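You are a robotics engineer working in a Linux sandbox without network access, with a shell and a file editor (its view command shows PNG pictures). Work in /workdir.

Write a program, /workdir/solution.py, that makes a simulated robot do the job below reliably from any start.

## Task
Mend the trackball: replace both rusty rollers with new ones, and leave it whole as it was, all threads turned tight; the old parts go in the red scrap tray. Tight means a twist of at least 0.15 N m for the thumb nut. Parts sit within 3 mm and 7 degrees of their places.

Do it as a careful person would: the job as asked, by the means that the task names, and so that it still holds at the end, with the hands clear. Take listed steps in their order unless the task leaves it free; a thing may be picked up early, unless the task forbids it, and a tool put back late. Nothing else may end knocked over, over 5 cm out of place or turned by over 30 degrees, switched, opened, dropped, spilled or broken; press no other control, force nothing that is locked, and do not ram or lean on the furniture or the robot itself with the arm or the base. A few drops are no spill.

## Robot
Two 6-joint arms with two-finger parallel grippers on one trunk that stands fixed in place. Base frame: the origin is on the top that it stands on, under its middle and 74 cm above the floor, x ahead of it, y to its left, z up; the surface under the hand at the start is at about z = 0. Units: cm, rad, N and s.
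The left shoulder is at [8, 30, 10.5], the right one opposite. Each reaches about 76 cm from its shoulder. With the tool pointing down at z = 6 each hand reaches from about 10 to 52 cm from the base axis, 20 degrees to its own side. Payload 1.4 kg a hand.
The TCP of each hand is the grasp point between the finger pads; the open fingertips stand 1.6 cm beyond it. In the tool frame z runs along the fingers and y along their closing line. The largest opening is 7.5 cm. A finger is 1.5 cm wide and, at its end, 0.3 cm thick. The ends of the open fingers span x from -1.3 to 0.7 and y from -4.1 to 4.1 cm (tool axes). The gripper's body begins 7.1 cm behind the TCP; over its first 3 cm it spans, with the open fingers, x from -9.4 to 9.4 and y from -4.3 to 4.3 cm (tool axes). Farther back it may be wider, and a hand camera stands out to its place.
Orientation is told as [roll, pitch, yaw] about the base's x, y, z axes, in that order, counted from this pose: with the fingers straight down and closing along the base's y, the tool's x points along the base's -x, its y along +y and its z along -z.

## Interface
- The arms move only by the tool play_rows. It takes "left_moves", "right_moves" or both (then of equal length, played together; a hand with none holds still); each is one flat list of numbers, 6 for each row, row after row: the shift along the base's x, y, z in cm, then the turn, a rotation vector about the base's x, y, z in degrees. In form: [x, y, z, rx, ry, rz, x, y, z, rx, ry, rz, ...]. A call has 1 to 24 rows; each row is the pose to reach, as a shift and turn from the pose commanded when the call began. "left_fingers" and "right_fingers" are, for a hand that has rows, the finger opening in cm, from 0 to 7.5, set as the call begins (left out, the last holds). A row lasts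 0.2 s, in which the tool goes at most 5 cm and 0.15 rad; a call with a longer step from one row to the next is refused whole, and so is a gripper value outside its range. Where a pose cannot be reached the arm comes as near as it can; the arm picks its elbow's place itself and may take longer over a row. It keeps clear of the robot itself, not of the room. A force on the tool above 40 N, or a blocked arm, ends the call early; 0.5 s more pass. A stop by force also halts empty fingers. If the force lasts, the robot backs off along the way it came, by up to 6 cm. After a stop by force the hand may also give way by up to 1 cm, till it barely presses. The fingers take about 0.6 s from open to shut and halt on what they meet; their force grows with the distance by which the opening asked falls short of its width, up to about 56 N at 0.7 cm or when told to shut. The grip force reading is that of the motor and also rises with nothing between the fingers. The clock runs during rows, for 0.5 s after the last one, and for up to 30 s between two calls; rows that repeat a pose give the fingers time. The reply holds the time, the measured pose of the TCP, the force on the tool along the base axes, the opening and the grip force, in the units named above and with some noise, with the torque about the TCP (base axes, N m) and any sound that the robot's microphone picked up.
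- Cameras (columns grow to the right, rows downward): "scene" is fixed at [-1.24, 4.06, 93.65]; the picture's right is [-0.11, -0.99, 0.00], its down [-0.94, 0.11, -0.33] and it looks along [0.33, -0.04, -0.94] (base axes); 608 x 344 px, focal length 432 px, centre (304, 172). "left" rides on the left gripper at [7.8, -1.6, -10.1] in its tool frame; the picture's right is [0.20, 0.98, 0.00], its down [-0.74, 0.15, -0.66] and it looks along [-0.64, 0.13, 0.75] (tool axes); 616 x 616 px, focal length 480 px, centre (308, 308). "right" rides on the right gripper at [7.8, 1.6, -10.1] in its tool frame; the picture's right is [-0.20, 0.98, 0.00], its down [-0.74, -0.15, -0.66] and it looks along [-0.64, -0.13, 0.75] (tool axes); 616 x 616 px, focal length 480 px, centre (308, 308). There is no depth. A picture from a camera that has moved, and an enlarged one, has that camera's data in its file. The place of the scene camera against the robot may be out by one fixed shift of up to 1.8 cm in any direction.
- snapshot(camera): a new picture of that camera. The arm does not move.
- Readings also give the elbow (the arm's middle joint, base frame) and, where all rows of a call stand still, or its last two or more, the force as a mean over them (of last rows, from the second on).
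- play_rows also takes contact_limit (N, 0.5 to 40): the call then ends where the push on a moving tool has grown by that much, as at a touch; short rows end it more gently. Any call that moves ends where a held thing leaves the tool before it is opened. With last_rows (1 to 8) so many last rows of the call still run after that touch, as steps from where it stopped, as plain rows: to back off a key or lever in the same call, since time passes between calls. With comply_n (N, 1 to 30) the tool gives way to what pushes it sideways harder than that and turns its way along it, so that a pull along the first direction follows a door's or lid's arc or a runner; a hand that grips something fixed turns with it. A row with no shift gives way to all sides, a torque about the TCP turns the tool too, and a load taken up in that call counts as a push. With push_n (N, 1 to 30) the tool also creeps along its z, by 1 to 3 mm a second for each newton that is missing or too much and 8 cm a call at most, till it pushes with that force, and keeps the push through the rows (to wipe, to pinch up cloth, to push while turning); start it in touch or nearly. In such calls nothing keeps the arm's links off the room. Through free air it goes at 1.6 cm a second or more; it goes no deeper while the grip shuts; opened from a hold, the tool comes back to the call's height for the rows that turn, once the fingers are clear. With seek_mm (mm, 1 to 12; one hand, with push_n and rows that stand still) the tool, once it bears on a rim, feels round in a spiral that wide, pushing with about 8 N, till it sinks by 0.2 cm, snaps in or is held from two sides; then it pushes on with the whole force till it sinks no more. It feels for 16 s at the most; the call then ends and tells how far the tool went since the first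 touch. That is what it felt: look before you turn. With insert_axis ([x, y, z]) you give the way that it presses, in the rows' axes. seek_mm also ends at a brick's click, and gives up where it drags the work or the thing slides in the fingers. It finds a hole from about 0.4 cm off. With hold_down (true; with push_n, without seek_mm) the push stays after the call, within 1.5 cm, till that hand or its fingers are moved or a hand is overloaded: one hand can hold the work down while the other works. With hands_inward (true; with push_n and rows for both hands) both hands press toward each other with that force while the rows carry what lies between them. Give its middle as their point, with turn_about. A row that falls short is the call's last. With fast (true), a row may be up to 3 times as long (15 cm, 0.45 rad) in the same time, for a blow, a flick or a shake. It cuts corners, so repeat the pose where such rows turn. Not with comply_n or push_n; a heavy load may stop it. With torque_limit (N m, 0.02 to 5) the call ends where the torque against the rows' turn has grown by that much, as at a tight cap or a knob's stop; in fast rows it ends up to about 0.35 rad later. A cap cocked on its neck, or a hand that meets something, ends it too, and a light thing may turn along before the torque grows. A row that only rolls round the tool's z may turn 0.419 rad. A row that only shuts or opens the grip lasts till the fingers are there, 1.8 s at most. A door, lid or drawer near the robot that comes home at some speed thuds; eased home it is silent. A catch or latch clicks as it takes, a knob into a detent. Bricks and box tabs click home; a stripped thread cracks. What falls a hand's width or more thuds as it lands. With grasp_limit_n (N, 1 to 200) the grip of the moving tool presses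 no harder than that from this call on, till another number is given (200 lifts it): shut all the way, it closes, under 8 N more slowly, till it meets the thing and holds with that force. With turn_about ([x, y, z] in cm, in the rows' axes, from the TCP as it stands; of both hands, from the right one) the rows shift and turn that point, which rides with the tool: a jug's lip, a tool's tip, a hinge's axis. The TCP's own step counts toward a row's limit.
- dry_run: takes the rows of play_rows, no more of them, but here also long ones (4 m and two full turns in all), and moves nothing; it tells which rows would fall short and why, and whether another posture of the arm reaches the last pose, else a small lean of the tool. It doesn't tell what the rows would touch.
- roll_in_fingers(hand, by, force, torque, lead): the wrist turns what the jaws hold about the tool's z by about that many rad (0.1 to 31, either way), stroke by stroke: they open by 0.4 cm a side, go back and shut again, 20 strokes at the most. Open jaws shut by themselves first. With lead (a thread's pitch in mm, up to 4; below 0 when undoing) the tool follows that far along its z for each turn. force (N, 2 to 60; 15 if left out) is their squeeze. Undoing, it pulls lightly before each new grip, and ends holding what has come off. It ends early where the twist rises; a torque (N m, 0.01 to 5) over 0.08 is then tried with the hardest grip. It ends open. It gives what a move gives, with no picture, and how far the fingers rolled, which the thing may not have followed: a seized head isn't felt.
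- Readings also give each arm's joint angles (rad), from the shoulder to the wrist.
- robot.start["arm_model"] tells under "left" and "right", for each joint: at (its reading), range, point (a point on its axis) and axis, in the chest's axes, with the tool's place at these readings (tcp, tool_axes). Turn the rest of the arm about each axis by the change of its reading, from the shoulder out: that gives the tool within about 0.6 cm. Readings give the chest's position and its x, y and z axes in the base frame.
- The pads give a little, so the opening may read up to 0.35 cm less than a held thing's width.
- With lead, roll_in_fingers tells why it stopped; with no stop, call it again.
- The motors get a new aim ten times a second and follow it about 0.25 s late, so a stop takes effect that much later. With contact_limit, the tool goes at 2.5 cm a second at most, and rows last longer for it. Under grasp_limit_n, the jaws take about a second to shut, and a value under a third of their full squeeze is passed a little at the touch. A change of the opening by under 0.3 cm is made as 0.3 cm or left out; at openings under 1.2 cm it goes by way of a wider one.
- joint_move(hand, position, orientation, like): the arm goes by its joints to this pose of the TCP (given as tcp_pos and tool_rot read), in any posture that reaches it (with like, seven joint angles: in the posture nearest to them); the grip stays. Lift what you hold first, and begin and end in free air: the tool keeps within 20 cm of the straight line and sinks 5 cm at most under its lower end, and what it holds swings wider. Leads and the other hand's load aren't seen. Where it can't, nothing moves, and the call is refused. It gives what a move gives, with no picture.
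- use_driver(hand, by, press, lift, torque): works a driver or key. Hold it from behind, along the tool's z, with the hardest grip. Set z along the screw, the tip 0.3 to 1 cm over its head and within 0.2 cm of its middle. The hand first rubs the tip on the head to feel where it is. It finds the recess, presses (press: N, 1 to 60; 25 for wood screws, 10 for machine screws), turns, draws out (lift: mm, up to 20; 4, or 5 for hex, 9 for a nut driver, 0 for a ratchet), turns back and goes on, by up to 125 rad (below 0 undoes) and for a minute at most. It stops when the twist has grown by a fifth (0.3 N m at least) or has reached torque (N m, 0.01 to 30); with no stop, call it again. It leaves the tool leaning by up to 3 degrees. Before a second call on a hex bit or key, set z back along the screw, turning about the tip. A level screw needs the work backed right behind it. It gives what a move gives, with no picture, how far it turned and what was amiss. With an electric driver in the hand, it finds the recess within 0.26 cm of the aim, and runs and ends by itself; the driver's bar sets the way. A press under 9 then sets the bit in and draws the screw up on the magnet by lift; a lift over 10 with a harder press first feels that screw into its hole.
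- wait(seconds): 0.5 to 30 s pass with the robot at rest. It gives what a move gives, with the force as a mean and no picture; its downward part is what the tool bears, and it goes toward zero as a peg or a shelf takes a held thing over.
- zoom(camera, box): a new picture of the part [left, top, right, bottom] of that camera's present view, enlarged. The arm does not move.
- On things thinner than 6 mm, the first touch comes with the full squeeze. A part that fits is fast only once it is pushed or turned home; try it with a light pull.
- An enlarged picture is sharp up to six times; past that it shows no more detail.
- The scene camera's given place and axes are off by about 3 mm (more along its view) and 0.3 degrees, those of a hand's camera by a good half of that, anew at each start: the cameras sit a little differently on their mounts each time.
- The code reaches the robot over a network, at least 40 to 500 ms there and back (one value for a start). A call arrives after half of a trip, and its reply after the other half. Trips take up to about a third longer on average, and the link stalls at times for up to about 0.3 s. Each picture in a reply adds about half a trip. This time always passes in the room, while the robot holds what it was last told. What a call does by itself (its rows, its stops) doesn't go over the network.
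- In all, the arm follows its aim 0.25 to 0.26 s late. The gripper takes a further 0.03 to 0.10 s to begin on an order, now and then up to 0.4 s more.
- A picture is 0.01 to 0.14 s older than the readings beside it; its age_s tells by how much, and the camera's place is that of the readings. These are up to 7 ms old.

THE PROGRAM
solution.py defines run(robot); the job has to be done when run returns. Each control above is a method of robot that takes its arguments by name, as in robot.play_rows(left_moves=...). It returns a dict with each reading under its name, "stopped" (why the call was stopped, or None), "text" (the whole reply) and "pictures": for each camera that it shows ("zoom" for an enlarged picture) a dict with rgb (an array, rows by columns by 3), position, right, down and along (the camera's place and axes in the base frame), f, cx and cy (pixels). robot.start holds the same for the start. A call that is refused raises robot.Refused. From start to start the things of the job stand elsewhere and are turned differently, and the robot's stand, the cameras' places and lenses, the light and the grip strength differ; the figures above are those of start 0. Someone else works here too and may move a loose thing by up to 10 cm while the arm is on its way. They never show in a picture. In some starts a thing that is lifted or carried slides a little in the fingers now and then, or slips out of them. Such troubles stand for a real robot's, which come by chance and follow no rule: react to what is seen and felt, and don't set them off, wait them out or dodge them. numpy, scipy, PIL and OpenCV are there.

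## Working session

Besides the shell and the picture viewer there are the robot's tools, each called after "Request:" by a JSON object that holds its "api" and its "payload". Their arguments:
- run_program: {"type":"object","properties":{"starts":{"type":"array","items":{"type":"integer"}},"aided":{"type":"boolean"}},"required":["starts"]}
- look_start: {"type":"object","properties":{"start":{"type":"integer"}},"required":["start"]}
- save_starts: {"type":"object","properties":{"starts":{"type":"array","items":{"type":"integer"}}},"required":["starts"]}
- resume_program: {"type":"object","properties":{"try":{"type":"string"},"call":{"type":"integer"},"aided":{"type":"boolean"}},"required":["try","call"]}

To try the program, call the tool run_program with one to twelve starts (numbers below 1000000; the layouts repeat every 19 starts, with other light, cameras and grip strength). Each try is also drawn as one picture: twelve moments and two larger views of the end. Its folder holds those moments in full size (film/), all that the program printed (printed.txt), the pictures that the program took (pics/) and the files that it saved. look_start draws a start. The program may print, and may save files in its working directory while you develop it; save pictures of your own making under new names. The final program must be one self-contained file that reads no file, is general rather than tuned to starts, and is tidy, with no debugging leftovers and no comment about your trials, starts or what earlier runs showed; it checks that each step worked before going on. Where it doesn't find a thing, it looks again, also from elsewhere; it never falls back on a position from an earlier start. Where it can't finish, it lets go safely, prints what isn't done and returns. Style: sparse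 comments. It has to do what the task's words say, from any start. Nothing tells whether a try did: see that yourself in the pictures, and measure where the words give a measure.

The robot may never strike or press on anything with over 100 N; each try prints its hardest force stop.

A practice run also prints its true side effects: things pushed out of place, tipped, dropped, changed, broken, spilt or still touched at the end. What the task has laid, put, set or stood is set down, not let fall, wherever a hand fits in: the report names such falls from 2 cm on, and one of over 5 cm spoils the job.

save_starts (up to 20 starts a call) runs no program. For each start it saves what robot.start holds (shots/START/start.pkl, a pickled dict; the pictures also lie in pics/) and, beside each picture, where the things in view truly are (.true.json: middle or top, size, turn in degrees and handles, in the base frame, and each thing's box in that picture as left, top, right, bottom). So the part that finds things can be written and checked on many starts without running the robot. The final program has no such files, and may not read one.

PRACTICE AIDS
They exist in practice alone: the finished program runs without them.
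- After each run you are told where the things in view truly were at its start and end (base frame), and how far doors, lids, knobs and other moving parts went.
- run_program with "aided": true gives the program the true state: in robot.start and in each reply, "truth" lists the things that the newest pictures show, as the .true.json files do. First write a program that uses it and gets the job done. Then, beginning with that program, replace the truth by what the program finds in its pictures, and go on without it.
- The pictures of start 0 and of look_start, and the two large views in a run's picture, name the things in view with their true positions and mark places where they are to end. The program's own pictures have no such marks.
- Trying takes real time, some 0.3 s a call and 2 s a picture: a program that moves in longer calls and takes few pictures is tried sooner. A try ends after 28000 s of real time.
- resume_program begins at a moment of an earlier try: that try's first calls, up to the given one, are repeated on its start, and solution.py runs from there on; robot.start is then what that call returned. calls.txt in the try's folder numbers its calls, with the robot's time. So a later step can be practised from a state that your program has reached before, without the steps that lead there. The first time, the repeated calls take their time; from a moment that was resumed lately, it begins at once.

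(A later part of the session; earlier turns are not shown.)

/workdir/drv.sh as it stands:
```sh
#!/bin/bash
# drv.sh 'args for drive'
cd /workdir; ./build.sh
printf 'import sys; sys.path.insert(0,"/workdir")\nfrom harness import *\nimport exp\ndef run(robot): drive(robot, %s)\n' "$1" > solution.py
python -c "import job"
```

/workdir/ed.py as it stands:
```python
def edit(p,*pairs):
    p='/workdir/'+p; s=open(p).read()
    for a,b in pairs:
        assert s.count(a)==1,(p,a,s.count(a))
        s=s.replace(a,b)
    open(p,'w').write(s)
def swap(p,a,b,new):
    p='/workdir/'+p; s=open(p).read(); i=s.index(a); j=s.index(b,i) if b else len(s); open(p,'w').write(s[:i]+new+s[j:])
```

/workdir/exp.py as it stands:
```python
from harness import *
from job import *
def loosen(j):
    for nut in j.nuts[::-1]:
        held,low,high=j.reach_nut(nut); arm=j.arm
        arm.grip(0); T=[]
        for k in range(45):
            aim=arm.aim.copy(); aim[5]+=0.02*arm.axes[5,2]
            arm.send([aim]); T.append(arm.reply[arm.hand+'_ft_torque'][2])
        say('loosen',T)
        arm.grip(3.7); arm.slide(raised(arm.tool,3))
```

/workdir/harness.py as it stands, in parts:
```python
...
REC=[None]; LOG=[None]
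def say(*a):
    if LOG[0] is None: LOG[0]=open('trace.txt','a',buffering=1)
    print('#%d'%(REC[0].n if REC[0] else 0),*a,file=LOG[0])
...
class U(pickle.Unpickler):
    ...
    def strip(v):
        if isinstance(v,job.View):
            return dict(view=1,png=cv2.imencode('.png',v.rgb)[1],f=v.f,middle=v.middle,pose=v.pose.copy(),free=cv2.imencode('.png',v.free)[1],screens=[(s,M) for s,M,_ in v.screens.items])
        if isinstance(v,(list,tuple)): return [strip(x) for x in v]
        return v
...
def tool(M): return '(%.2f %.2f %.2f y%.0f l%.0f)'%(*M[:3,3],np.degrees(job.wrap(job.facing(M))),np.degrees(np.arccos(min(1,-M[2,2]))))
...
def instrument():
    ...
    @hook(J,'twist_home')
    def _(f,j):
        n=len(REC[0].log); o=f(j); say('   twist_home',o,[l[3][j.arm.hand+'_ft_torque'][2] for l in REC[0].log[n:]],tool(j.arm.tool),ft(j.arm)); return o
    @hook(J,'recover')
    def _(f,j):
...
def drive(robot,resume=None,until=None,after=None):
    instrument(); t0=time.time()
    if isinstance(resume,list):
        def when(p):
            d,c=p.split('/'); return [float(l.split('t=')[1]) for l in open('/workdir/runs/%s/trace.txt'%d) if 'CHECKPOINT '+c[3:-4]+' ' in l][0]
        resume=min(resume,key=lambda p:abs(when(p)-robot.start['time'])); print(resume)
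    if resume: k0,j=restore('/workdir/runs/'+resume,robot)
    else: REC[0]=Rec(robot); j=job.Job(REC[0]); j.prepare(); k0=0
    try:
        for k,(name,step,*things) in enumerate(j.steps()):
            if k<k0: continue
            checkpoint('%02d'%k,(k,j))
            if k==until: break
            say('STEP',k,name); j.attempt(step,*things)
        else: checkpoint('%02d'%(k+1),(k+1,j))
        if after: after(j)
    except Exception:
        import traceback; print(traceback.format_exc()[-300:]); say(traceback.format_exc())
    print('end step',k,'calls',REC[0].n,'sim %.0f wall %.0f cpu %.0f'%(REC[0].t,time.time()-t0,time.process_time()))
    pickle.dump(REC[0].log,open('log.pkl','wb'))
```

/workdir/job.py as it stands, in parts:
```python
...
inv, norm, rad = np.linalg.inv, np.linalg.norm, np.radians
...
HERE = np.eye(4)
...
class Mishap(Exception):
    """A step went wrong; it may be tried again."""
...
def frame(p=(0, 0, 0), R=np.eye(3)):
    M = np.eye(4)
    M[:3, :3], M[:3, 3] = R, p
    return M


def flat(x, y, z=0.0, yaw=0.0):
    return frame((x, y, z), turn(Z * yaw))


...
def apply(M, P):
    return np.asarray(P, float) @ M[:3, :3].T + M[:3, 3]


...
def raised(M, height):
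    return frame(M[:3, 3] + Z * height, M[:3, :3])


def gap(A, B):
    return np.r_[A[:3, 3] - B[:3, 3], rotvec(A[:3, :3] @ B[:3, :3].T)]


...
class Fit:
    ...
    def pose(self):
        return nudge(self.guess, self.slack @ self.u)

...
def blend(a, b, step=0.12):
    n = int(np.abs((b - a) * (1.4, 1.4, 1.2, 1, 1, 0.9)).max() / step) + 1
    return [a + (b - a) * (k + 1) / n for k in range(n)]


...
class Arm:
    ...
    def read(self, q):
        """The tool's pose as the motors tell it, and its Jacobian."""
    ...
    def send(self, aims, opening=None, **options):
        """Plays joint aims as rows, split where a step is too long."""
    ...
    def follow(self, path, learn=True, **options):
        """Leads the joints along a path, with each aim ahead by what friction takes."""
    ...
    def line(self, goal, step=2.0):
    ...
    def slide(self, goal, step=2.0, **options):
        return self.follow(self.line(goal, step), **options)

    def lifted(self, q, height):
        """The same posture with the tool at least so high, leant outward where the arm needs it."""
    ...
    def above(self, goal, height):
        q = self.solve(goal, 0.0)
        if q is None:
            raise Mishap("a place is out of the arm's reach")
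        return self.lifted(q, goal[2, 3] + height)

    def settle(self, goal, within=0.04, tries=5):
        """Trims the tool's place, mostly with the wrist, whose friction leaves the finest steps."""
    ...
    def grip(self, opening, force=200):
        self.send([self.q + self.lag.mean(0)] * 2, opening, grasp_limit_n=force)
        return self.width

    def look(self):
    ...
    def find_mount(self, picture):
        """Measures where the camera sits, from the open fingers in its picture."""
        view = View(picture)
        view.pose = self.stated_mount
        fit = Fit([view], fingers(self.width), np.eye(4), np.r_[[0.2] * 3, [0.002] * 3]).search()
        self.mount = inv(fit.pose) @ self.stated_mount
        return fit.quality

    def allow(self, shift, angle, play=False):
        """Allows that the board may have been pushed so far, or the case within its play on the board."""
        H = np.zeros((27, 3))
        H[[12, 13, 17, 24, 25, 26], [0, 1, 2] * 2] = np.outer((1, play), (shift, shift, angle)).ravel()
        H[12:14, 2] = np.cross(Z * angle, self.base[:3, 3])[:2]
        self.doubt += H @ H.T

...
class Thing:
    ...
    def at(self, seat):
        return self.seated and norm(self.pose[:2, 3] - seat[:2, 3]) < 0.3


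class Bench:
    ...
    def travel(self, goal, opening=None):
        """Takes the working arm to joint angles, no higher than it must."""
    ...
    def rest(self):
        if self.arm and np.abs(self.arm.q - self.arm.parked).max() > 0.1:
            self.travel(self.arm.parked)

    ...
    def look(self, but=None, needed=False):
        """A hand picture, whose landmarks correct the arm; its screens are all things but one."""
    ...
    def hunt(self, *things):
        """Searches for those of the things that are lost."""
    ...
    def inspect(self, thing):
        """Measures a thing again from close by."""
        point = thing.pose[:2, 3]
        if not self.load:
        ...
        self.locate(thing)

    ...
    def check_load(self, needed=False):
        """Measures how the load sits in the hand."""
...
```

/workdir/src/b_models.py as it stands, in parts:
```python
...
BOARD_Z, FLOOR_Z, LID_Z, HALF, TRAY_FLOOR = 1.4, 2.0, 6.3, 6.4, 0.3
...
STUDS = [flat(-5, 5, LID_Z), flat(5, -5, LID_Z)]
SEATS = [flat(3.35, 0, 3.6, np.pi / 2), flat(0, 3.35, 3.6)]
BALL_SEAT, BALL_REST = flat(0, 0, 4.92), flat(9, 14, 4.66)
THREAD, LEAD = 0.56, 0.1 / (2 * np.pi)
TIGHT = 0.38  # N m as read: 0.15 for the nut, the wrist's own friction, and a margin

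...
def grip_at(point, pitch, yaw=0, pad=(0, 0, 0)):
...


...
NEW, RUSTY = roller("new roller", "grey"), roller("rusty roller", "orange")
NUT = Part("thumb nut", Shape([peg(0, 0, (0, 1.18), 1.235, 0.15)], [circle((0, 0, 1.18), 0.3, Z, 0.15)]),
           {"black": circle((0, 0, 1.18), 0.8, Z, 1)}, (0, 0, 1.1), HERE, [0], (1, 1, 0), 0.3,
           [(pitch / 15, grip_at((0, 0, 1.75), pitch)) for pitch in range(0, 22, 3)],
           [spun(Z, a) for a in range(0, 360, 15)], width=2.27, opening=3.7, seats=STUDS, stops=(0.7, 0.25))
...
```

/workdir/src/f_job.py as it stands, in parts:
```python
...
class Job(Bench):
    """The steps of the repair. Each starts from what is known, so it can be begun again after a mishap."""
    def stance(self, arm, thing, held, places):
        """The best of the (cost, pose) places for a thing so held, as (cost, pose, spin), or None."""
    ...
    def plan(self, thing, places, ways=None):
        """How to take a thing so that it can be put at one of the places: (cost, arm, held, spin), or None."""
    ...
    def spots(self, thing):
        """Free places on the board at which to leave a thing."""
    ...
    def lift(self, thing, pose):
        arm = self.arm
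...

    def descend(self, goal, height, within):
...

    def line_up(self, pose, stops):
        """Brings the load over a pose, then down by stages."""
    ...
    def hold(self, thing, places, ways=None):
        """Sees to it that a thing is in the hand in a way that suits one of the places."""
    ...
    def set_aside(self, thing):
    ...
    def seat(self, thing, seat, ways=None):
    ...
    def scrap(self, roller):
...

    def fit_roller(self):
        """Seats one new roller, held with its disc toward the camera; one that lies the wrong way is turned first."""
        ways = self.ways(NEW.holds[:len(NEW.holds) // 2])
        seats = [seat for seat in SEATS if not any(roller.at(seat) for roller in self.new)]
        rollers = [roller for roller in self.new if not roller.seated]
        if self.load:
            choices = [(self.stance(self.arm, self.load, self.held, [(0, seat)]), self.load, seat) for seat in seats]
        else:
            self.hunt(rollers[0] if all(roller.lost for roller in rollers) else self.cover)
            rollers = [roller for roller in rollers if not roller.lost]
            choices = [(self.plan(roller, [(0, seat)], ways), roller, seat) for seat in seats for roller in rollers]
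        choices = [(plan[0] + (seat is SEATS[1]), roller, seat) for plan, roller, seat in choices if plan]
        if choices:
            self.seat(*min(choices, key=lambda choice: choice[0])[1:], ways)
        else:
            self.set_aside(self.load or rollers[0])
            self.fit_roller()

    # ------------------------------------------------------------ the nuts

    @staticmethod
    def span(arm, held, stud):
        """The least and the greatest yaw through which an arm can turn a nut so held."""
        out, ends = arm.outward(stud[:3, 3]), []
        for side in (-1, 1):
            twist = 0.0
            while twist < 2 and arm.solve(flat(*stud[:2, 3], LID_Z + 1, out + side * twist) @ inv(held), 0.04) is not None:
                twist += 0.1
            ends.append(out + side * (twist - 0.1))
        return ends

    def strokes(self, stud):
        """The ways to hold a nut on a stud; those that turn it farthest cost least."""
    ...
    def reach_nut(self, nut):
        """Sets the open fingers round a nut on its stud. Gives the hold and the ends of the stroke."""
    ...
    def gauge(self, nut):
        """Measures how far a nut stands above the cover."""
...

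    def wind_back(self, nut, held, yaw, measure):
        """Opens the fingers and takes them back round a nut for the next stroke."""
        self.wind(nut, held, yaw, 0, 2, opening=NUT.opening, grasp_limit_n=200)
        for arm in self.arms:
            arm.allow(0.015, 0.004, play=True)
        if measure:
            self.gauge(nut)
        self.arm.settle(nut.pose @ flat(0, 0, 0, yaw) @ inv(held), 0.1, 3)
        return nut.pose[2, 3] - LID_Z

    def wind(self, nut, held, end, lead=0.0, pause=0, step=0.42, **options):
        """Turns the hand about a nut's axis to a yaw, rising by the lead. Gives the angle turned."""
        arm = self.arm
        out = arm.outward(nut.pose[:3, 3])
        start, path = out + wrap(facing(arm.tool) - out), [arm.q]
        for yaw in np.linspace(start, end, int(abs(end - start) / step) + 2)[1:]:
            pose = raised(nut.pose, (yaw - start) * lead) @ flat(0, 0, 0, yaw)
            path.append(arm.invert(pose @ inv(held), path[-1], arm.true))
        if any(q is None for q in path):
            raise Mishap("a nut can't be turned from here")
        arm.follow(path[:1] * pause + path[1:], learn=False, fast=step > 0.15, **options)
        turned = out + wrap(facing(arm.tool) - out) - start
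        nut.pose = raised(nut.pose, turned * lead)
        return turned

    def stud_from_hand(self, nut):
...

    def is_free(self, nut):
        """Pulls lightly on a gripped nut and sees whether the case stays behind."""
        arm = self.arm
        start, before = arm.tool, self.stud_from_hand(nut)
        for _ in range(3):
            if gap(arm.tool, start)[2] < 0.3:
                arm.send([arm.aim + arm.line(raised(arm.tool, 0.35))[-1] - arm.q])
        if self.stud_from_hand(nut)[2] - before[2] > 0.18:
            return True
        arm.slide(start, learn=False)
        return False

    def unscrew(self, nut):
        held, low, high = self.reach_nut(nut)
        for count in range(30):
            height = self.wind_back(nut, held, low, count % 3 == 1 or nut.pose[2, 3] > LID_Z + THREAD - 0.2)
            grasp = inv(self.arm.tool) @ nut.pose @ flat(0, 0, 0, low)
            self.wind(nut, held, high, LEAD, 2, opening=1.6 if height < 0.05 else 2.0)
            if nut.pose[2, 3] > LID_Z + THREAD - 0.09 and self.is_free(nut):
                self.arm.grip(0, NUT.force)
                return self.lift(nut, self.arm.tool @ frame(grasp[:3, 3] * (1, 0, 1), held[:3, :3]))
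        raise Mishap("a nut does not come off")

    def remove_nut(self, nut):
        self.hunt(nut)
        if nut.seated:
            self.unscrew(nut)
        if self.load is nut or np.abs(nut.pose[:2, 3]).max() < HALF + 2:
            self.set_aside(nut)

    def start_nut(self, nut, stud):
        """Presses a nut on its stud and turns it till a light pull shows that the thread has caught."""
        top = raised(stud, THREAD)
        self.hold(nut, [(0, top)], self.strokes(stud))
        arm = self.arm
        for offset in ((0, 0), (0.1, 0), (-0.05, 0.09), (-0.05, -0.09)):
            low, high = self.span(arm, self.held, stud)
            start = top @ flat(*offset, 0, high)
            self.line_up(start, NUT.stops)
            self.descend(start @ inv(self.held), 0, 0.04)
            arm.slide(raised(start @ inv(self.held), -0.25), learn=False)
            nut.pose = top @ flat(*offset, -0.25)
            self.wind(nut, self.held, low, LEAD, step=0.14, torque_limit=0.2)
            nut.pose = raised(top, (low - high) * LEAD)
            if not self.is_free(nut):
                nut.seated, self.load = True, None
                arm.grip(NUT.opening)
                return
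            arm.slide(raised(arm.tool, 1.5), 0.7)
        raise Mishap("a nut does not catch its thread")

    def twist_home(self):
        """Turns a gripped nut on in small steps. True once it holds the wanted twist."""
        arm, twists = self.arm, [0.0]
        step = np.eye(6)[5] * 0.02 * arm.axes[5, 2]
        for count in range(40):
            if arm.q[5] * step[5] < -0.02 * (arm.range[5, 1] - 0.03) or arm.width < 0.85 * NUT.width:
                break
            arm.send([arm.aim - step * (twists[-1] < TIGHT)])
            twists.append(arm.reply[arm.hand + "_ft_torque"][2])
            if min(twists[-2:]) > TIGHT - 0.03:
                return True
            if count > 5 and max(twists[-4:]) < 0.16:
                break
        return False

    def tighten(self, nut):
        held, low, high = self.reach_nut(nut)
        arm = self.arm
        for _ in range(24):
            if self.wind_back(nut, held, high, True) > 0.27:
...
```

View /workdir/v/a.png

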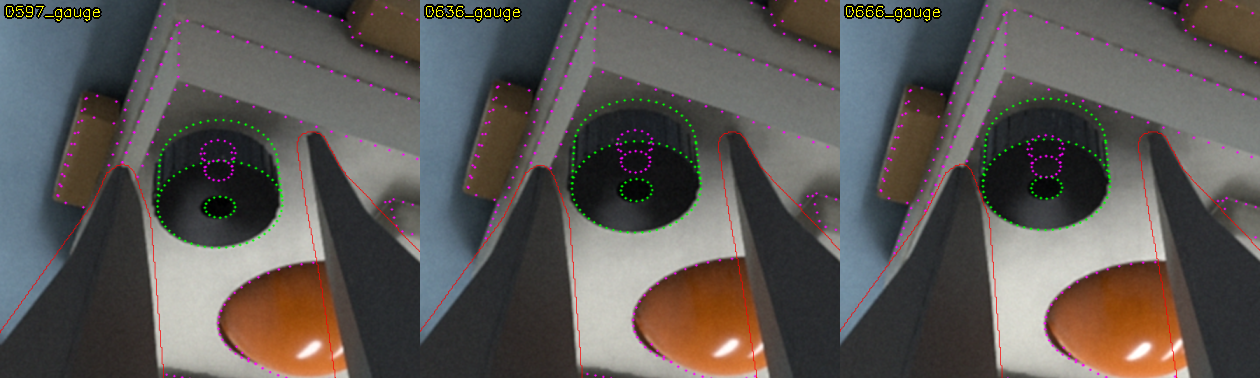

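```bash
cd /workdir && cat > /tmp/e.py <<'E'
import sys; sys.path.insert(0,'/workdir')
from ed import *
edit('src/b_models.py',('grip_at((0, 0, 1.75), pitch))','grip_at((0, 0, 1.75), pitch, 0, (-0.2, 0, 0)))'),('TIGHT = 0.38','TIGHT = 0.44'))
swap('src/f_job.py','    def wind_back(','    def wind(','''    def wind_back(self, nut, held, yaw, measure=False):
        """Opens the fingers and takes them back round a nut for the next stroke."""
        self.wind(nut, held, yaw, 0, 2, opening=NUT.opening, grasp_limit_n=200)
        for arm in self.arms:
            arm.allow(0.015, 0.004, play=True)
        if measure:
            self.gauge(nut)
        else:
            self.look(needed=True)
        self.arm.settle(nut.pose @ flat(0, 0, 0, yaw) @ inv(held), 0.1, 3)
        return nut.pose[2, 3] - LID_Z

''')
swap('src/f_job.py','    def is_free(','    def remove_nut(','''    def is_free(self, nut):
        """Pulls lightly on a gripped nut, by stages, and sees whether the case stays behind."""
        arm = self.arm
        start, before = arm.tool, self.stud_from_hand(nut)
        for rise in (0.3, 0.7):
            for _ in range(3):
                if gap(arm.tool, start)[2] < rise:
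                    arm.send([arm.aim + arm.line(raised(arm.tool, 0.35))[-1] - arm.q])
            if gap(arm.tool, start)[2] < 0.6 * rise or self.stud_from_hand(nut)[2] - before[2] < 0.6 * rise:
                arm.slide(start, learn=False)
                return False
        return True

    def unscrew(self, nut):
        held, low, high = self.reach_nut(nut)
        counted = max(nut.pose[2, 3] - LID_Z, 0)
        for count in range(24):
            height = self.wind_back(nut, held, low, True)
            grasp = inv(self.arm.tool) @ nut.pose @ flat(0, 0, 0, low)
            counted += LEAD * self.wind(nut, held, high, LEAD, 2, opening=1.6 if counted < 0.07 or height < 0.05 else 2.0)
            if max(nut.pose[2, 3] - LID_Z, counted) > THREAD - 0.08 and self.is_free(nut):
                self.arm.grip(0, NUT.force)
                return self.lift(nut, self.arm.tool @ frame(grasp[:3, 3] * (1, 0, 1), held[:3, :3]))
        raise Mishap("a nut does not come off")

''')
swap('src/f_job.py','    def start_nut(',None,'''    def start_nut(self, nut, stud):
        """Presses a nut on its stud and turns it till a light pull shows that the thread has caught."""
        top = raised(stud, THREAD)
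        self.hold(nut, [(0, top)], self.strokes(stud))
        arm = self.arm
        for offset in ((0, 0), (0.1, 0), (-0.05, 0.09), (-0.05, -0.09)):
            low, high = self.span(arm, self.held, stud)
            start = top @ flat(*offset, 0, high)
            self.line_up(start, NUT.stops)
            self.descend(start @ inv(self.held), 0, 0.04)
            arm.slide(raised(start @ inv(self.held), -0.4), learn=False)
            nut.pose, nut.seated, self.load = top @ flat(*offset, -0.4), True, None
            self.wind(nut, self.held, low, LEAD, step=0.14)
            nut.pose = raised(top, (low - high) * LEAD)
            arm.slide(nut.pose @ flat(*offset, 0, low) @ inv(self.held), learn=False)
            if not self.is_free(nut):
                arm.grip(NUT.opening)
                return
            self.lift(nut, arm.tool @ self.held)
        raise Mishap("a nut does not catch its thread")

    def twist_home(self):
        """Turns a gripped nut on in small steps. True once it steadily takes the wanted twist."""
        arm, twists = self.arm, [0.0] * 5
        way = -np.sign(arm.axes[5, 2])
        for count in range(50):
            if arm.q[5] * way > arm.range[5, 1] - 0.03 or arm.width < 0.85 * NUT.width:
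                break
            arm.send([arm.aim + np.eye(6)[5] * 0.025 * way * (twists[-1] < TIGHT + 0.12)])
            twists.append(arm.reply[arm.hand + "_ft_torque"][2])
            if np.median(twists[-7:]) > TIGHT - 0.002 * count:
                return True
            if count > 5 and max(twists[-4:]) < 0.16:
                break
        return False

    def tighten(self, nut):
        held, low, high = self.reach_nut(nut)
        arm = self.arm
        for _ in range(20):
            nut.pose[2, 3] = max(nut.pose[2, 3], LID_Z)
            if self.wind_back(nut, held, high) > 0.14 + (high - low) * LEAD:
                self.wind(nut, held, low, LEAD, 2, opening=2.0)
                continue
            arm.grip(0)
            self.wind(nut, held, low + 0.3, LEAD, step=0.08, torque_limit=0.12)
            if arm.reply["stopped"] and self.twist_home():
                arm.grip(0)
                arm.grip(NUT.opening)
                arm.slide(raised(arm.tool, 2.5), 0.8)
                if self.gauge(nut) > 0.22:
                    raise Mishap("a nut jams above the cover")
                return
        raise Mishap("a nut does not run down its thread")

    def fit_nut(self, nut, stud):
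        self.hunt(nut)
        if not nut.seated:
            self.start_nut(nut, next(M for M in [stud] + STUDS if not any(other.at(M) for other in self.nuts)))
        self.tighten(nut)

    # ------------------------------------------------------------ the whole

    def unload(self):
        """Sets the load down without relying on how it sits in the hand."""
        arm, thing = self.arm, self.load
        choice = self.stance(arm, thing, self.held, self.spots(thing))
        if choice:
            self.travel(arm.above(choice[1] @ choice[2] @ inv(self.held), thing.part.rise))
        skin = apply(arm.tool @ self.held, thing.part.shape.skin)
        arm.slide(raised(arm.tool, 0.2 - np.min(skin[:, 2] - self.height(skin))), 0.4, contact_limit=12)
        thing.pose, thing.lost, self.load = arm.tool @ self.held, True, None

    def recover(self, keep=True):
        """Lets go of what is not properly held and draws the hand back."""
        arm, thing = self.arm, self.load
        if thing:
            try:
                self.check_load()
            except Mishap:
                keep = False
            if arm.width < 0.6 * thing.part.width:
                thing.lost, self.load = True, None
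        if self.load and not keep:
            self.draw_back()
            self.unload()
        if not self.load and arm.width < 7:
            arm.grip(arm.width + 1.2)
        self.draw_back()

    def draw_back(self):
        arm = self.arm
        arm.follow(blend(arm.q, arm.lifted(arm.q, min(arm.tool[2, 3] + 3, 12)), 0.03))

    def attempt(self, step, *things):
        """Does a step, beginning it again after a mishap. False if it can't be done."""
        for tries in range(8):
            for arm in self.arms:
                arm.allow(0.08, 0.003)
            try:
                if tries and self.arm:
                    self.recover(keep=tries % 3 > 0)
                step(*things)
                return True
            except (Mishap, self.robot.Refused) as mishap:
                print(f"Mishap: {mishap}")
        return False

    def prepare(self):
        for arm in self.arms:
            arm.find_mount(self.robot.start["pictures"][arm.hand])
            arm.follow(blend(arm.q, arm.parked))

    def check_scrap(self, roller):
        if not roller.lost and roller is not self.load:
            self.inspect(roller)
        self.scrap(roller)

    def stand_clear(self):
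        if self.load:
            self.recover(keep=False)
        self.rest()

    def steps(self):
        """The steps, each with what it gets done."""
        yield "making ready", self.prepare
        yield "finding the trackball", self.find_board
        yield "finding the tray and the new rollers", self.hunt, self.tray, *self.new
        for nut in self.nuts[::-1]:
            yield "taking the nuts off", self.remove_nut, nut
        yield "taking the cover off", self.set_aside, self.cover
        yield "taking the ball out", self.seat, self.ball, BALL_REST
        for roller in self.rusty:
            yield "scrapping the rusty rollers", self.scrap, roller
        for _ in SEATS:
            yield "fitting the new rollers", self.fit_roller
        yield "putting the ball back", self.fit_ball
        yield "putting the cover back", self.seat, self.cover, HERE
        for nut, stud in zip(self.nuts, STUDS):
            yield "turning the nuts on tight", self.fit_nut, nut, stud
        for roller in self.rusty:
            yield "checking the scrap tray", self.check_scrap, roller


def run(robot):
    job = Job(robot)
    steps = list(job.steps())
    while steps and job.attempt(*steps[0][1:]):
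        steps.pop(0)
    undone = list(dict.fromkeys(step[0] for step in steps))
    if not job.attempt(job.stand_clear):
        undone.append("moving the hands clear")
    print("Not done: " + "; ".join(undone) if undone else "The trackball is mended.")
''')
swap('src/f_job.py','    def fit_roller(','    # ------------------------------------------------------------ the nuts','''    def fit_roller(self):
        """Seats one new roller, held with its disc toward the camera; one that lies the wrong way is turned first."""
        ways = self.ways(NEW.holds[:len(NEW.holds) // 2])
        seats = [seat for seat in SEATS if not any(roller.at(seat) for roller in self.new)]
        for _ in range(3):
            rollers = [self.load] if self.load else [roller for roller in self.new if not roller.seated]
            if rollers and all(roller.lost for roller in rollers):
                self.hunt(rollers[0])
            rollers = [roller for roller in rollers if not roller.lost and not roller.seated]
            if not rollers:
                return
            choices = [(self.stance(self.arm, roller, self.held, [(0, seat)]) if self.load
                        else self.plan(roller, [(0, seat)], ways), roller, seat) for seat in seats for roller in rollers]
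            choices = [(plan[0] + (seat is SEATS[1]), roller, seat) for plan, roller, seat in choices if plan]
            if choices:
                return self.seat(*min(choices, key=lambda choice: choice[0])[1:], ways)
            self.set_aside(rollers[0])
        raise Mishap("a new roller can't be brought to its bearings")

    def fit_ball(self):
        """Puts the ball back. If it has gone astray, the rollers are seen to first."""
        self.hunt(self.ball)
        if not self.ball.seated and self.ball is not self.load:
            self.seat(self.ball, BALL_REST)
            for roller in self.new:
                self.inspect(roller)
        for _ in range(sum(not roller.seated for roller in self.new)):
            self.fit_roller()
        self.seat(self.ball, BALL_SEAT)

''')
edit('harness.py',('''j=job.Job(REC[0]); j.prepare(); k0=0''','''j=job.Job(REC[0]); k0=0'''),
 ('''say('STEP',k,name); j.attempt(step,*things)
''','''say('STEP',k,name)
            if not j.attempt(step,*things): print('GAVE UP',name); say('GAVE UP'); break
'''),
 ('''        if after: after(j)
''','''        if after: after(j)
        elif until is None: j.attempt(j.stand_clear)
'''),
 ('''    def _(f,j):
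        import traceback; say('RECOVER',traceback.format_exc().strip().split('\\n')[-1]); f(j)''','''    def _(f,j,**k):
        say('RECOVER',k); f(j,**k)
    def pr(*a): say('MISHAP',*a); print('#%d'%REC[0].n,*a)
    job.print=pr'''))
E
python /tmp/e.py; echo > exp.py; ./drv.sh ""; python - <<'E'
import re
s=open('/workdir/src/f_job.py').read()
print(s.count('\n'))
E
```

```text
468
```

Request:
{"api": "run_program", "payload": {"starts": [38,39,40,41,42,43,44,45,46,47]}}

```text
start 38: the program ran to its end; ended at 1626 s after 1036 calls; force stops 0; side effects: none; picture: runs/021_start38/film.png
truly, at the start (base frame, cm): new roller middle [26.2, 14.1, 2.4], turned 5.0 degrees; new roller middle [34.4, -24.6, 2.4], turned -56.0 degrees; ball middle [36.3, 2.6, 4.9], turned -90.0 degrees; trackball cover middle [36.3, 2.6, 5.7], turned -90.0 degrees; thumb nut middle [31.3, 7.6, 6.9], turned -90.0 degrees; thumb nut middle [41.3, -2.4, 6.9], turned -90.0 degrees; red scrap tray top [22.2, -24.5, 1.8], turned 132.0 degrees; scrap tray middle [22.2, -24.5, 2.7], turned -48.0 degrees; trackball base middle [36.3, 2.6, 4.2], turned -90.0 degrees; trackball project board middle [36.3, 2.6, 1.6], turned -90.0 degrees; trackball leaflet middle [61.3, 2.6, 13.3], turned -90.0 degrees
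truly, at the end (base frame, cm): new roller middle [39.6, 1.9, 3.6], turned -91.0 degrees; ball middle [36.3, 2.7, 4.9], turned -48.0 degrees; trackball cover middle [36.3, 2.6, 5.7], turned -91.0 degrees; thumb nut middle [31.4, 7.7, 6.9], turned 64.0 degrees; thumb nut middle [41.2, -2.5, 6.9], turned 54.0 degrees; rusty roller middle [24.0, -26.6, 2.9], turned -139.0 degrees; rusty roller middle [23.5, -23.8, 2.9], turned -135.0 degrees; red scrap tray top [22.2, -24.5, 1.8], turned 132.0 degrees; scrap tray middle [22.2, -24.5, 2.7], turned -48.0 degrees; patch lead middle [25.5, 52.5, 0.3]; monitor plug middle [35.1, 50.3, 0.6], turned -90.0 degrees; monitor plug middle [35.1, 54.5, 0.6], turned -90.0 degrees; phono plug middle [34.8, 57.3, 0.6], turned -90.0 degrees; phono plug middle [34.8, 61.5, 0.6], turned -90.0 degrees; trackball base middle [36.3, 2.6, 4.2], turned -91.0 degrees; trackball project board middle [36.3, 2.6, 1.6], turned -90.0 degrees
#234 Mishap: the hand was stopped on its way down
#256 Mishap: a scrap tray is not where it was
#267 Mishap: a rusty roller is not where it was
#276 Mishap: a rusty roller is not where it was
#327 Mishap: a rusty roller is not where it was
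#417 Mishap: the fingers missed a rusty roller
#441 Mishap: a scrap tray is not where it was
#452 Mishap: a rusty roller is not where it was
#532 Mishap: a new roller is not properly in the hand
#957 Mishap: a rusty roller is not where it was
#963 Mishap: a rusty roller is not where it was
#1026 Mishap: a rusty roller is not where it was
end step 16 calls 1036 sim 1626 wall 2352 cpu 254

start 39: the program ran to its end; ended at 1060 s after 793 calls; force stops 0; side effects: none; picture: runs/021_start39/film.png
truly, at the start (base frame, cm): new roller middle [21.3, -19.5, 2.5], turned -147.0 degrees; new roller middle [19.0, 0.2, 2.4], turned -11.0 degrees; ball middle [31.3, 7.6, 4.9], turned -90.0 degrees; trackball cover middle [31.3, 7.6, 5.7], turned -90.0 degrees; thumb nut middle [26.3, 12.6, 6.9], turned -90.0 degrees; thumb nut middle [36.3, 2.6, 6.9], turned -90.0 degrees; red scrap tray top [39.8, -15.4, 1.8], turned 90.0 degrees; scrap tray middle [39.8, -15.4, 2.7], turned -90.0 degrees; trackball base middle [31.3, 7.6, 4.2], turned -90.0 degrees; trackball project board middle [31.3, 7.6, 1.6], turned -90.0 degrees; trackball leaflet middle [57.1, 9.7, 13.3], turned -90.0 degrees; patch lead middle [20.5, 57.5, 0.3]; phono plug middle [29.8, 66.5, 0.6], turned -90.0 degrees; patch lead middle [20.5, 64.4, 0.3]
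truly, at the end (base frame, cm): new roller middle [34.6, 6.9, 3.6], turned -91.0 degrees; ball middle [31.3, 7.7, 4.9], turned -89.0 degrees; trackball cover middle [31.3, 7.7, 5.7], turned -91.0 degrees; thumb nut middle [26.3, 12.7, 6.9], turned 31.0 degrees; thumb nut middle [36.2, 2.6, 6.9], turned -24.0 degrees; rusty roller middle [40.0, -18.2, 2.9], turned -179.0 degrees; rusty roller middle [39.9, -12.7, 2.9], turned -179.0 degrees; red scrap tray top [39.8, -15.3, 1.8], turned 90.0 degrees; scrap tray middle [39.8, -15.3, 2.7], turned -90.0 degrees; trackball base middle [31.3, 7.7, 4.2], turned -91.0 degrees; trackball project board middle [31.3, 7.7, 1.6], turned -90.0 degrees; patch lead middle [20.5, 64.4, 0.3]; phono plug middle [29.8, 66.5, 0.6], turned -90.0 degrees; trackball leaflet middle [57.1, 9.7, 13.3], turned -90.0 degrees
end step 16 calls 793 sim 1060 wall 1844 cpu 106

start 40: the program ran to its end; ended at 830 s after 476 calls; force stops 0; side effects: none; picture: runs/021_start40/film.png
truly, at the start (base frame, cm): new roller middle [41.2, 2.3, 2.4], turned 99.0 degrees; new roller middle [9.3, -5.4, 1.1], turned -143.0 degrees; ball middle [31.3, 7.6, 4.9], turned -90.0 degrees; trackball cover middle [31.3, 7.6, 5.7], turned -90.0 degrees; thumb nut middle [26.3, 12.6, 6.9], turned -90.0 degrees; thumb nut middle [36.3, 2.6, 6.9], turned -90.0 degrees; red scrap tray top [39.8, -15.4, 1.8], turned 90.0 degrees; scrap tray middle [39.8, -15.4, 2.7], turned -90.0 degrees; trackball base middle [31.3, 7.6, 4.2], turned -90.0 degrees; trackball project board middle [31.3, 7.6, 1.6], turned -90.0 degrees; trackball leaflet middle [56.8, 6.5, 13.3], turned -91.0 degrees; patch lead middle [20.5, 57.5, 0.3]; phono plug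 middle [29.8, 66.5, 0.6], turned -90.0 degrees; patch lead middle [20.5, 64.4, 0.3]
truly, at the end (base frame, cm): new roller middle [30.6, 10.9, 3.6], turned -180.0 degrees; new roller middle [9.3, -5.4, 1.1], turned -143.0 degrees; ball middle [40.3, 21.6, 4.7], turned -60.0 degrees; trackball cover middle [29.3, 29.6, 3.1], turned -90.0 degrees; thumb nut middle [25.1, 19.5, 2.0], turned -168.0 degrees; thumb nut middle [29.1, -4.4, 2.0], turned 143.0 degrees; rusty roller middle [39.8, -18.5, 2.9], turned 180.0 degrees; rusty roller middle [39.9, -12.7, 2.8], turned 179.0 degrees; red scrap tray top [39.8, -15.4, 1.8], turned 90.0 degrees; scrap tray middle [39.8, -15.4, 2.7], turned -90.0 degrees; monitor plug middle [30.1, 55.3, 0.6], turned -90.0 degrees; patch lead middle [20.5, 57.5, 0.3]; trackball base middle [31.3, 7.6, 4.2], turned -90.0 degrees; trackball project board middle [31.3, 7.6, 1.6], turned -90.0 degrees; trackball leaflet middle [56.8, 6.5, 13.3], turned -91.0 degrees
#356 Mishap: a new roller is not where it was
#375 Mishap: a new roller is not where it was
#395 Mishap: a new roller is not where it was
#414 Mishap: a new roller is not where it was
#427 Mishap: a new roller is not where it was
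#445 Mishap: a new roller is not where it was
#463 Mishap: a new roller is not where it was
#475 Mishap: a new roller is not where it was
GAVE UP fitting the new rollers
end step 10 calls 476 sim 830 wall 1086 cpu 207

start 41: the program ran to its end; ended at 1490 s after 840 calls; force stops 0; side effects: none; picture: runs/021_start41/film.png
truly, at the start (base frame, cm): new roller middle [23.8, 1.6, 2.4], turned 78.0 degrees; new roller middle [25.5, -26.7, 2.4], turned -58.0 degrees; ball middle [36.3, 2.6, 4.9], turned -90.0 degrees; trackball cover middle [36.3, 2.6, 5.7], turned -90.0 degrees; thumb nut middle [31.3, 7.6, 6.9], turned -90.0 degrees; thumb nut middle [41.3, -2.4, 6.9], turned -90.0 degrees; red scrap tray top [44.8, -20.4, 1.8], turned 90.0 degrees; scrap tray middle [44.8, -20.4, 2.7], turned -90.0 degrees; trackball base middle [36.3, 2.6, 4.2], turned -90.0 degrees; trackball project board middle [36.3, 2.6, 1.6], turned -90.0 degrees; trackball leaflet middle [62.4, 3.5, 13.3], turned -91.0 degrees
truly, at the end (base frame, cm): new roller middle [35.6, 6.0, 3.6], turned 179.0 degrees; ball middle [36.3, 2.7, 4.9], turned -88.0 degrees; trackball cover middle [36.2, 2.7, 5.7], turned -91.0 degrees; thumb nut middle [31.4, 7.8, 6.9], turned 55.0 degrees; thumb nut middle [41.1, -2.5, 6.9], turned -145.0 degrees; rusty roller middle [44.7, -23.3, 2.8], turned 180.0 degrees; rusty roller middle [44.9, -17.0, 2.9], turned 177.0 degrees; red scrap tray top [44.8, -20.3, 1.8], turned 90.0 degrees; scrap tray middle [44.8, -20.3, 2.7], turned -90.0 degrees; trackball base middle [36.3, 2.7, 4.2], turned -91.0 degrees; trackball project board middle [36.3, 2.7, 1.6], turned -90.0 degrees
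end step 16 calls 840 sim 1490 wall 2360 cpu 92

start 42: the program ran to its end; ended at 1279 s after 768 calls; force stops 0; side effects: none; picture: runs/021_start42/film.png
truly, at the start (base frame, cm): new roller middle [17.3, -8.7, 2.4], turned -104.0 degrees; new roller middle [29.4, -2.6, 2.4], turned -148.0 degrees; ball middle [31.3, 7.6, 4.9], turned -90.0 degrees; trackball cover middle [31.3, 7.6, 5.7], turned -90.0 degrees; thumb nut middle [26.3, 12.6, 6.9], turned -90.0 degrees; thumb nut middle [36.3, 2.6, 6.9], turned -90.0 degrees; red scrap tray top [38.2, -14.6, 1.8], turned 99.0 degrees; scrap tray middle [38.2, -14.6, 2.7], turned -81.0 degrees; trackball base middle [31.3, 7.6, 4.2], turned -90.0 degrees; trackball project board middle [31.3, 7.6, 1.6], turned -90.0 degrees; trackball leaflet middle [57.0, 8.5, 13.3], turned -90.0 degrees; monitor plug middle [30.1, 55.3, 0.6], turned -90.0 degrees; monitor plug middle [30.1, 59.5, 0.6], turned -90.0 degrees; patch lead middle [20.5, 57.5, 0.3]; phono plug middle [29.8, 62.3, 0.6], turned -90.0 degrees; phono plug middle [29.8, 66.5, 0.6], turned -90.0 degrees
truly, at the end (base frame, cm): ball middle [31.3, 7.5, 5.7], turned -39.0 degrees; trackball cover middle [31.4, 7.6, 6.5], turned -82.0 degrees; thumb nut middle [25.7, 11.9, 7.8], turned 79.0 degrees; thumb nut middle [33.2, 19.8, 2.0], turned -164.0 degrees; rusty roller middle [38.6, -17.6, 2.9], turned -170.0 degrees; rusty roller middle [37.8, -11.9, 2.9], turned -170.0 degrees; red scrap tray top [38.2, -14.6, 1.8], turned 99.0 degrees; scrap tray middle [38.2, -14.6, 2.7], turned -81.0 degrees; monitor plug middle [30.1, 55.3, 0.6], turned -90.0 degrees; trackball base middle [31.2, 7.5, 5.0], turned -81.0 degrees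; patch lead middle [20.5, 57.5, 0.3]; trackball project board middle [31.3, 7.6, 1.6], turned -90.0 degrees; monitor plug middle [30.1, 59.5, 0.6], turned -90.0 degrees; phono plug middle [29.8, 62.3, 0.6], turned -90.0 degrees; patch lead middle [20.5, 64.4, 0.3]; phono plug middle [29.8, 66.5, 0.6], turned -90.0 degrees
#258 Mishap: a rusty roller is not where it was
#279 Mishap: a rusty roller is not where it was
#323 Mishap: a rusty roller is not where it was
#333 Mishap: a rusty roller is not where it was
#349 Mishap: a rusty roller is not where it was
#358 Mishap: a rusty roller is not where it was
#518 Mishap: a thumb nut is not where it was
#670 Mishap: the trackball was not where it had been
#675 Mishap: a nut is not on its stud
#700 Mishap: the arm was stopped on its way
#719 Mishap: the hand was stopped on its way down
#733 Mishap: the hand was stopped on its way down
#748 Mishap: the hand was stopped on its way down
#767 Mishap: the hand was stopped on its way down
GAVE UP turning the nuts on tight
end step 13 calls 768 sim 1279 wall 1790 cpu 174

start 43: the program ran to its end; ended at 989 s after 707 calls; force stops 0; side effects: none; picture: runs/021_start43/film.png
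truly, at the start (base frame, cm): new roller middle [41.6, -3.9, 2.4], turned 112.0 degrees; new roller middle [34.8, -13.5, 2.5], turned 94.0 degrees; ball middle [31.3, -2.4, 4.9], turned -90.0 degrees; trackball cover middle [31.3, -2.4, 5.7], turned -90.0 degrees; thumb nut middle [26.3, 2.6, 6.9], turned -90.0 degrees; thumb nut middle [36.3, -7.4, 6.9], turned -90.0 degrees; red scrap tray top [39.8, -25.4, 1.8], turned 90.0 degrees; scrap tray middle [39.8, -25.4, 2.7], turned -90.0 degrees; trackball base middle [31.3, -2.4, 4.2], turned -90.0 degrees; trackball project board middle [31.3, -2.4, 1.6], turned -90.0 degrees; trackball leaflet middle [56.3, -2.4, 13.3], turned -90.0 degrees
truly, at the end (base frame, cm): new roller middle [34.7, -3.2, 3.6], turned -90.0 degrees; ball middle [31.4, -2.4, 4.9], turned -92.0 degrees; trackball cover middle [31.3, -2.4, 5.7], turned -90.0 degrees; thumb nut middle [26.4, 2.6, 6.9], turned 124.0 degrees; thumb nut middle [36.3, -7.5, 7.0], turned -158.0 degrees; rusty roller middle [39.8, -28.5, 2.9], turned 180.0 degrees; rusty roller middle [39.9, -22.4, 2.9], turned 178.0 degrees; red scrap tray top [39.8, -25.4, 1.8], turned 90.0 degrees; scrap tray middle [39.8, -25.4, 2.7], turned -90.0 degrees; trackball base middle [31.3, -2.4, 4.2], turned -90.0 degrees; trackball project board middle [31.3, -2.4, 1.6], turned -90.0 degrees; trackball leaflet middle [56.3, -2.4, 13.3], turned -90.0 degrees
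end step 16 calls 707 sim 989 wall 1433 cpu 98

start 44: the program ran to its end; ended at 5 s after 10 calls; force stops 0; side effects: none; picture: runs/021_start44/film.png
truly, at the start (base frame, cm): new roller middle [18.9, 14.4, 2.4], turned 143.0 degrees; new roller middle [24.6, -14.8, 2.5], turned -76.0 degrees; ball middle [31.3, 7.6, 4.9], turned -90.0 degrees; trackball cover middle [31.3, 7.6, 5.7], turned -90.0 degrees; thumb nut middle [26.3, 12.6, 6.9], turned -90.0 degrees; thumb nut middle [36.3, 2.6, 6.9], turned -90.0 degrees; red scrap tray top [39.8, -15.4, 1.8], turned 90.0 degrees; scrap tray middle [39.8, -15.4, 2.7], turned -90.0 degrees; trackball base middle [31.3, 7.6, 4.2], turned -90.0 degrees; trackball project board middle [31.3, 7.6, 1.6], turned -90.0 degrees; trackball leaflet middle [56.7, 8.5, 13.3], turned -90.0 degrees; monitor plug middle [30.1, 55.3, 0.6], turned -90.0 degrees; monitor plug middle [30.1, 59.5, 0.6], turned -90.0 degrees; patch lead middle [20.5, 57.5, 0.3]; phono plug middle [29.8, 62.3, 0.6], turned -90.0 degrees
truly, at the end (base frame, cm): new roller middle [24.6, -14.8, 2.5], turned -76.0 degrees; trackball cover middle [31.3, 7.6, 5.7], turned -90.0 degrees; scrap tray middle [39.8, -15.4, 2.7], turned -90.0 degrees; monitor plug middle [30.1, 55.3, 0.6], turned -90.0 degrees; trackball base middle [31.3, 7.6, 4.2], turned -90.0 degrees; patch lead middle [20.5, 57.5, 0.3]; trackball project board middle [31.3, 7.6, 1.6], turned -90.0 degrees; monitor plug middle [30.1, 59.5, 0.6], turned -90.0 degrees; phono plug middle [29.8, 62.3, 0.6], turned -90.0 degrees; trackball leaflet middle [56.7, 8.5, 13.3], turned -90.0 degrees
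#3 Mishap: the trackball is not to be seen
#4 Mishap: the trackball is not to be seen
#5 Mishap: the trackball is not to be seen
#6 Mishap: the trackball is not to be seen
#7 Mishap: the trackball is not to be seen
#8 Mishap: the trackball is not to be seen
#9 Mishap: the trackball is not to be seen
#10 Mishap: the trackball is not to be seen
GAVE UP finding the trackball
end step 1 calls 10 sim 5 wall 8 cpu 1

start 45: the program ran to its end; ended at 9 s after 10 calls; force stops 0; side effects: none; picture: runs/021_start45/film.png
truly, at the start (base frame, cm): new roller middle [18.7, 6.8, 2.4], turned 152.0 degrees; new roller middle [21.2, 14.5, 2.4], turned 106.0 degrees; ball middle [31.3, 7.6, 4.9], turned -90.0 degrees; trackball cover middle [31.3, 7.6, 5.7], turned -90.0 degrees; thumb nut middle [26.3, 12.6, 6.9], turned -90.0 degrees; thumb nut middle [36.3, 2.6, 6.9], turned -90.0 degrees; red scrap tray top [39.8, -15.4, 1.8], turned 90.0 degrees; scrap tray middle [39.8, -15.4, 2.7], turned -90.0 degrees; trackball base middle [31.3, 7.6, 4.2], turned -90.0 degrees; trackball project board middle [31.3, 7.6, 1.6], turned -90.0 degrees; trackball leaflet middle [57.2, 6.4, 13.3], turned -89.0 degrees
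truly, at the end (base frame, cm): new roller middle [18.7, 6.8, 2.4], turned 152.0 degrees; new roller middle [21.2, 14.5, 2.4], turned 106.0 degrees; ball middle [31.3, 7.6, 4.9], turned -90.0 degrees; trackball cover middle [31.3, 7.6, 5.7], turned -90.0 degrees; thumb nut middle [26.3, 12.6, 6.9], turned -90.0 degrees; scrap tray middle [39.8, -15.4, 2.7], turned -90.0 degrees; trackball base middle [31.3, 7.6, 4.2], turned -90.0 degrees; trackball project board middle [31.3, 7.6, 1.6], turned -90.0 degrees; trackball leaflet middle [57.2, 6.4, 13.3], turned -89.0 degrees
#3 Mishap: the trackball is not to be seen
#4 Mishap: the trackball is not to be seen
#5 Mishap: the trackball is not to be seen
#6 Mishap: the trackball is not to be seen
#7 Mishap: the trackball is not to be seen
#8 Mishap: the trackball is not to be seen
#9 Mishap: the trackball is not to be seen
#10 Mishap: the trackball is not to be seen
GAVE UP finding the trackball
end step 1 calls 10 sim 5 wall 21 cpu 4

start 46: the program ran to its end; ended at 732 s after 416 calls; force stops 0; side effects: none; picture: runs/021_start46/film.png
truly, at the start (base frame, cm): new roller middle [18.4, -20.9, 2.4], turned -141.0 degrees; new roller middle [18.3, 6.4, 2.4], turned -130.0 degrees; ball middle [31.3, 7.6, 4.9], turned -90.0 degrees; trackball cover middle [31.3, 7.6, 5.7], turned -90.0 degrees; thumb nut middle [26.3, 12.6, 6.9], turned -90.0 degrees; thumb nut middle [36.3, 2.6, 6.9], turned -90.0 degrees; red scrap tray top [38.0, -13.7, 1.8], turned 101.0 degrees; scrap tray middle [38.0, -13.7, 2.7], turned -79.0 degrees; trackball base middle [31.3, 7.6, 4.2], turned -90.0 degrees; trackball project board middle [31.3, 7.6, 1.6], turned -90.0 degrees; trackball leaflet middle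 [57.1, 4.4, 13.3], turned -90.0 degrees
truly, at the end (base frame, cm): new roller middle [18.4, -20.9, 2.4], turned -141.0 degrees; new roller middle [18.3, 6.4, 2.4], turned -130.0 degrees; ball middle [40.3, 21.6, 4.7], turned -56.0 degrees; trackball cover middle [30.5, 24.8, 3.1], turned -90.0 degrees; thumb nut middle [19.4, 13.5, 2.0], turned 163.0 degrees; thumb nut middle [21.8, 1.5, 2.0], turned 174.0 degrees; rusty roller middle [38.7, -16.6, 2.8], turned -169.0 degrees; rusty roller middle [30.6, 10.9, 3.6], turned -180.0 degrees; red scrap tray top [38.0, -13.7, 1.8], turned 101.0 degrees; scrap tray middle [38.0, -13.7, 2.7], turned -79.0 degrees; trackball base middle [31.3, 7.6, 4.2], turned -90.0 degrees; trackball project board middle [31.3, 7.6, 1.6], turned -90.0 degrees; trackball leaflet middle [57.1, 4.4, 13.3], turned -90.0 degrees
#250 Mishap: a rusty roller is not where it was
#290 Mishap: the arm was stopped on its way
#307 Mishap: a rusty roller is not where it was
#324 Mishap: a rusty roller is not where it was
#364 Mishap: the arm was stopped on its way
#381 Mishap: a rusty roller is not where it was
#398 Mishap: a rusty roller is not where it was
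#415 Mishap: a rusty roller is not where it was
GAVE UP scrapping the rusty rollers
end step 7 calls 416 sim 732 wall 967 cpu 155

start 47: the program ran to its end; ended at 706 s after 369 calls; force stops 0; side effects: none; picture: runs/021_start47/film.png
truly, at the start (base frame, cm): new roller middle [24.2, -10.1, 2.5], turned -133.0 degrees; new roller middle [17.2, 11.8, 2.2], turned -162.0 degrees; ball middle [31.3, 7.6, 4.9], turned -90.0 degrees; trackball cover middle [31.3, 7.6, 5.7], turned -90.0 degrees; thumb nut middle [26.3, 12.6, 6.9], turned -90.0 degrees; thumb nut middle [36.3, 2.6, 6.9], turned -90.0 degrees; red scrap tray top [39.8, -15.4, 1.8], turned 90.0 degrees; scrap tray middle [39.8, -15.4, 2.7], turned -90.0 degrees; trackball base middle [31.3, 7.6, 4.2], turned -90.0 degrees; trackball project board middle [31.3, 7.6, 1.6], turned -90.0 degrees; trackball leaflet middle [56.3, 7.6, 13.3], turned -90.0 degrees; monitor plug middle [30.1, 59.5, 0.6], turned -90.0 degrees; patch lead middle [20.5, 57.5, 0.3]; phono plug middle [29.8, 62.3, 0.6], turned -90.0 degrees; phono plug middle [29.8, 66.5, 0.6], turned -90.0 degrees; patch lead middle [20.5, 64.4, 0.3]
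truly, at the end (base frame, cm): new roller middle [34.7, 6.9, 3.6], turned -91.0 degrees; new roller middle [17.2, 11.8, 2.2], turned -162.0 degrees; ball middle [40.3, 21.6, 4.7], turned -60.0 degrees; trackball cover middle [30.5, 28.8, 3.1], turned -90.0 degrees; thumb nut middle [25.0, 19.7, 2.0], turned 178.0 degrees; thumb nut middle [31.1, -4.4, 2.0], turned 149.0 degrees; rusty roller middle [39.8, -18.4, 2.9], turned -180.0 degrees; rusty roller middle [40.0, -11.7, 2.8], turned 174.0 degrees; red scrap tray top [39.8, -15.4, 1.8], turned 90.0 degrees; scrap tray middle [39.8, -15.4, 2.7], turned -90.0 degrees; trackball base middle [31.3, 7.6, 4.2], turned -90.0 degrees; trackball project board middle [31.3, 7.6, 1.6], turned -90.0 degrees; phono plug middle [29.8, 62.3, 0.6], turned -90.0 degrees; patch lead middle [20.5, 64.4, 0.3]; phono plug middle [29.8, 66.5, 0.6], turned -90.0 degrees; trackball leaflet middle [56.3, 7.6, 13.3], turned -90.0 degrees
#329 Mishap: no hand can get at a new roller
#332 Mishap: a new roller is not where it was
#338 Mishap: a new roller is not where it was
#344 Mishap: a new roller is not where it was
#350 Mishap: a new roller is not where it was
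#356 Mishap: a new roller is not where it was
#362 Mishap: a new roller is not where it was
#368 Mishap: a new roller is not where it was
GAVE UP fitting the new rollers
end step 10 calls 369 sim 706 wall 917 cpu 105
```

```bash
cd /workdir && ls runs/021_start44/pics | head; ls runs/021_start44; python - <<'E'
import cv2,glob,numpy as np
ims=[]
for s in (44,45,46,42):
    f=sorted(glob.glob('/workdir/runs/021_start%d/pics/*scene*.png'%s))
    im=cv2.imread(f[1] if len(f)>1 else f[0]); ims.append(im)
cv2.imwrite('/workdir/v/a.png',np.vstack([np.hstack(ims[:2]),np.hstack(ims[2:])]))
E
```

```text
000_left.json
000_left.png
000_right.json
000_right.png
000_scene.json
000_scene.png
003_scene.json
003_scene.png
004_scene.json
004_scene.png
calls.txt
cp_00.pkl
cp_01.pkl
film
film.png
log.pkl
pics
printed.txt
solution.py
trace.txt
```

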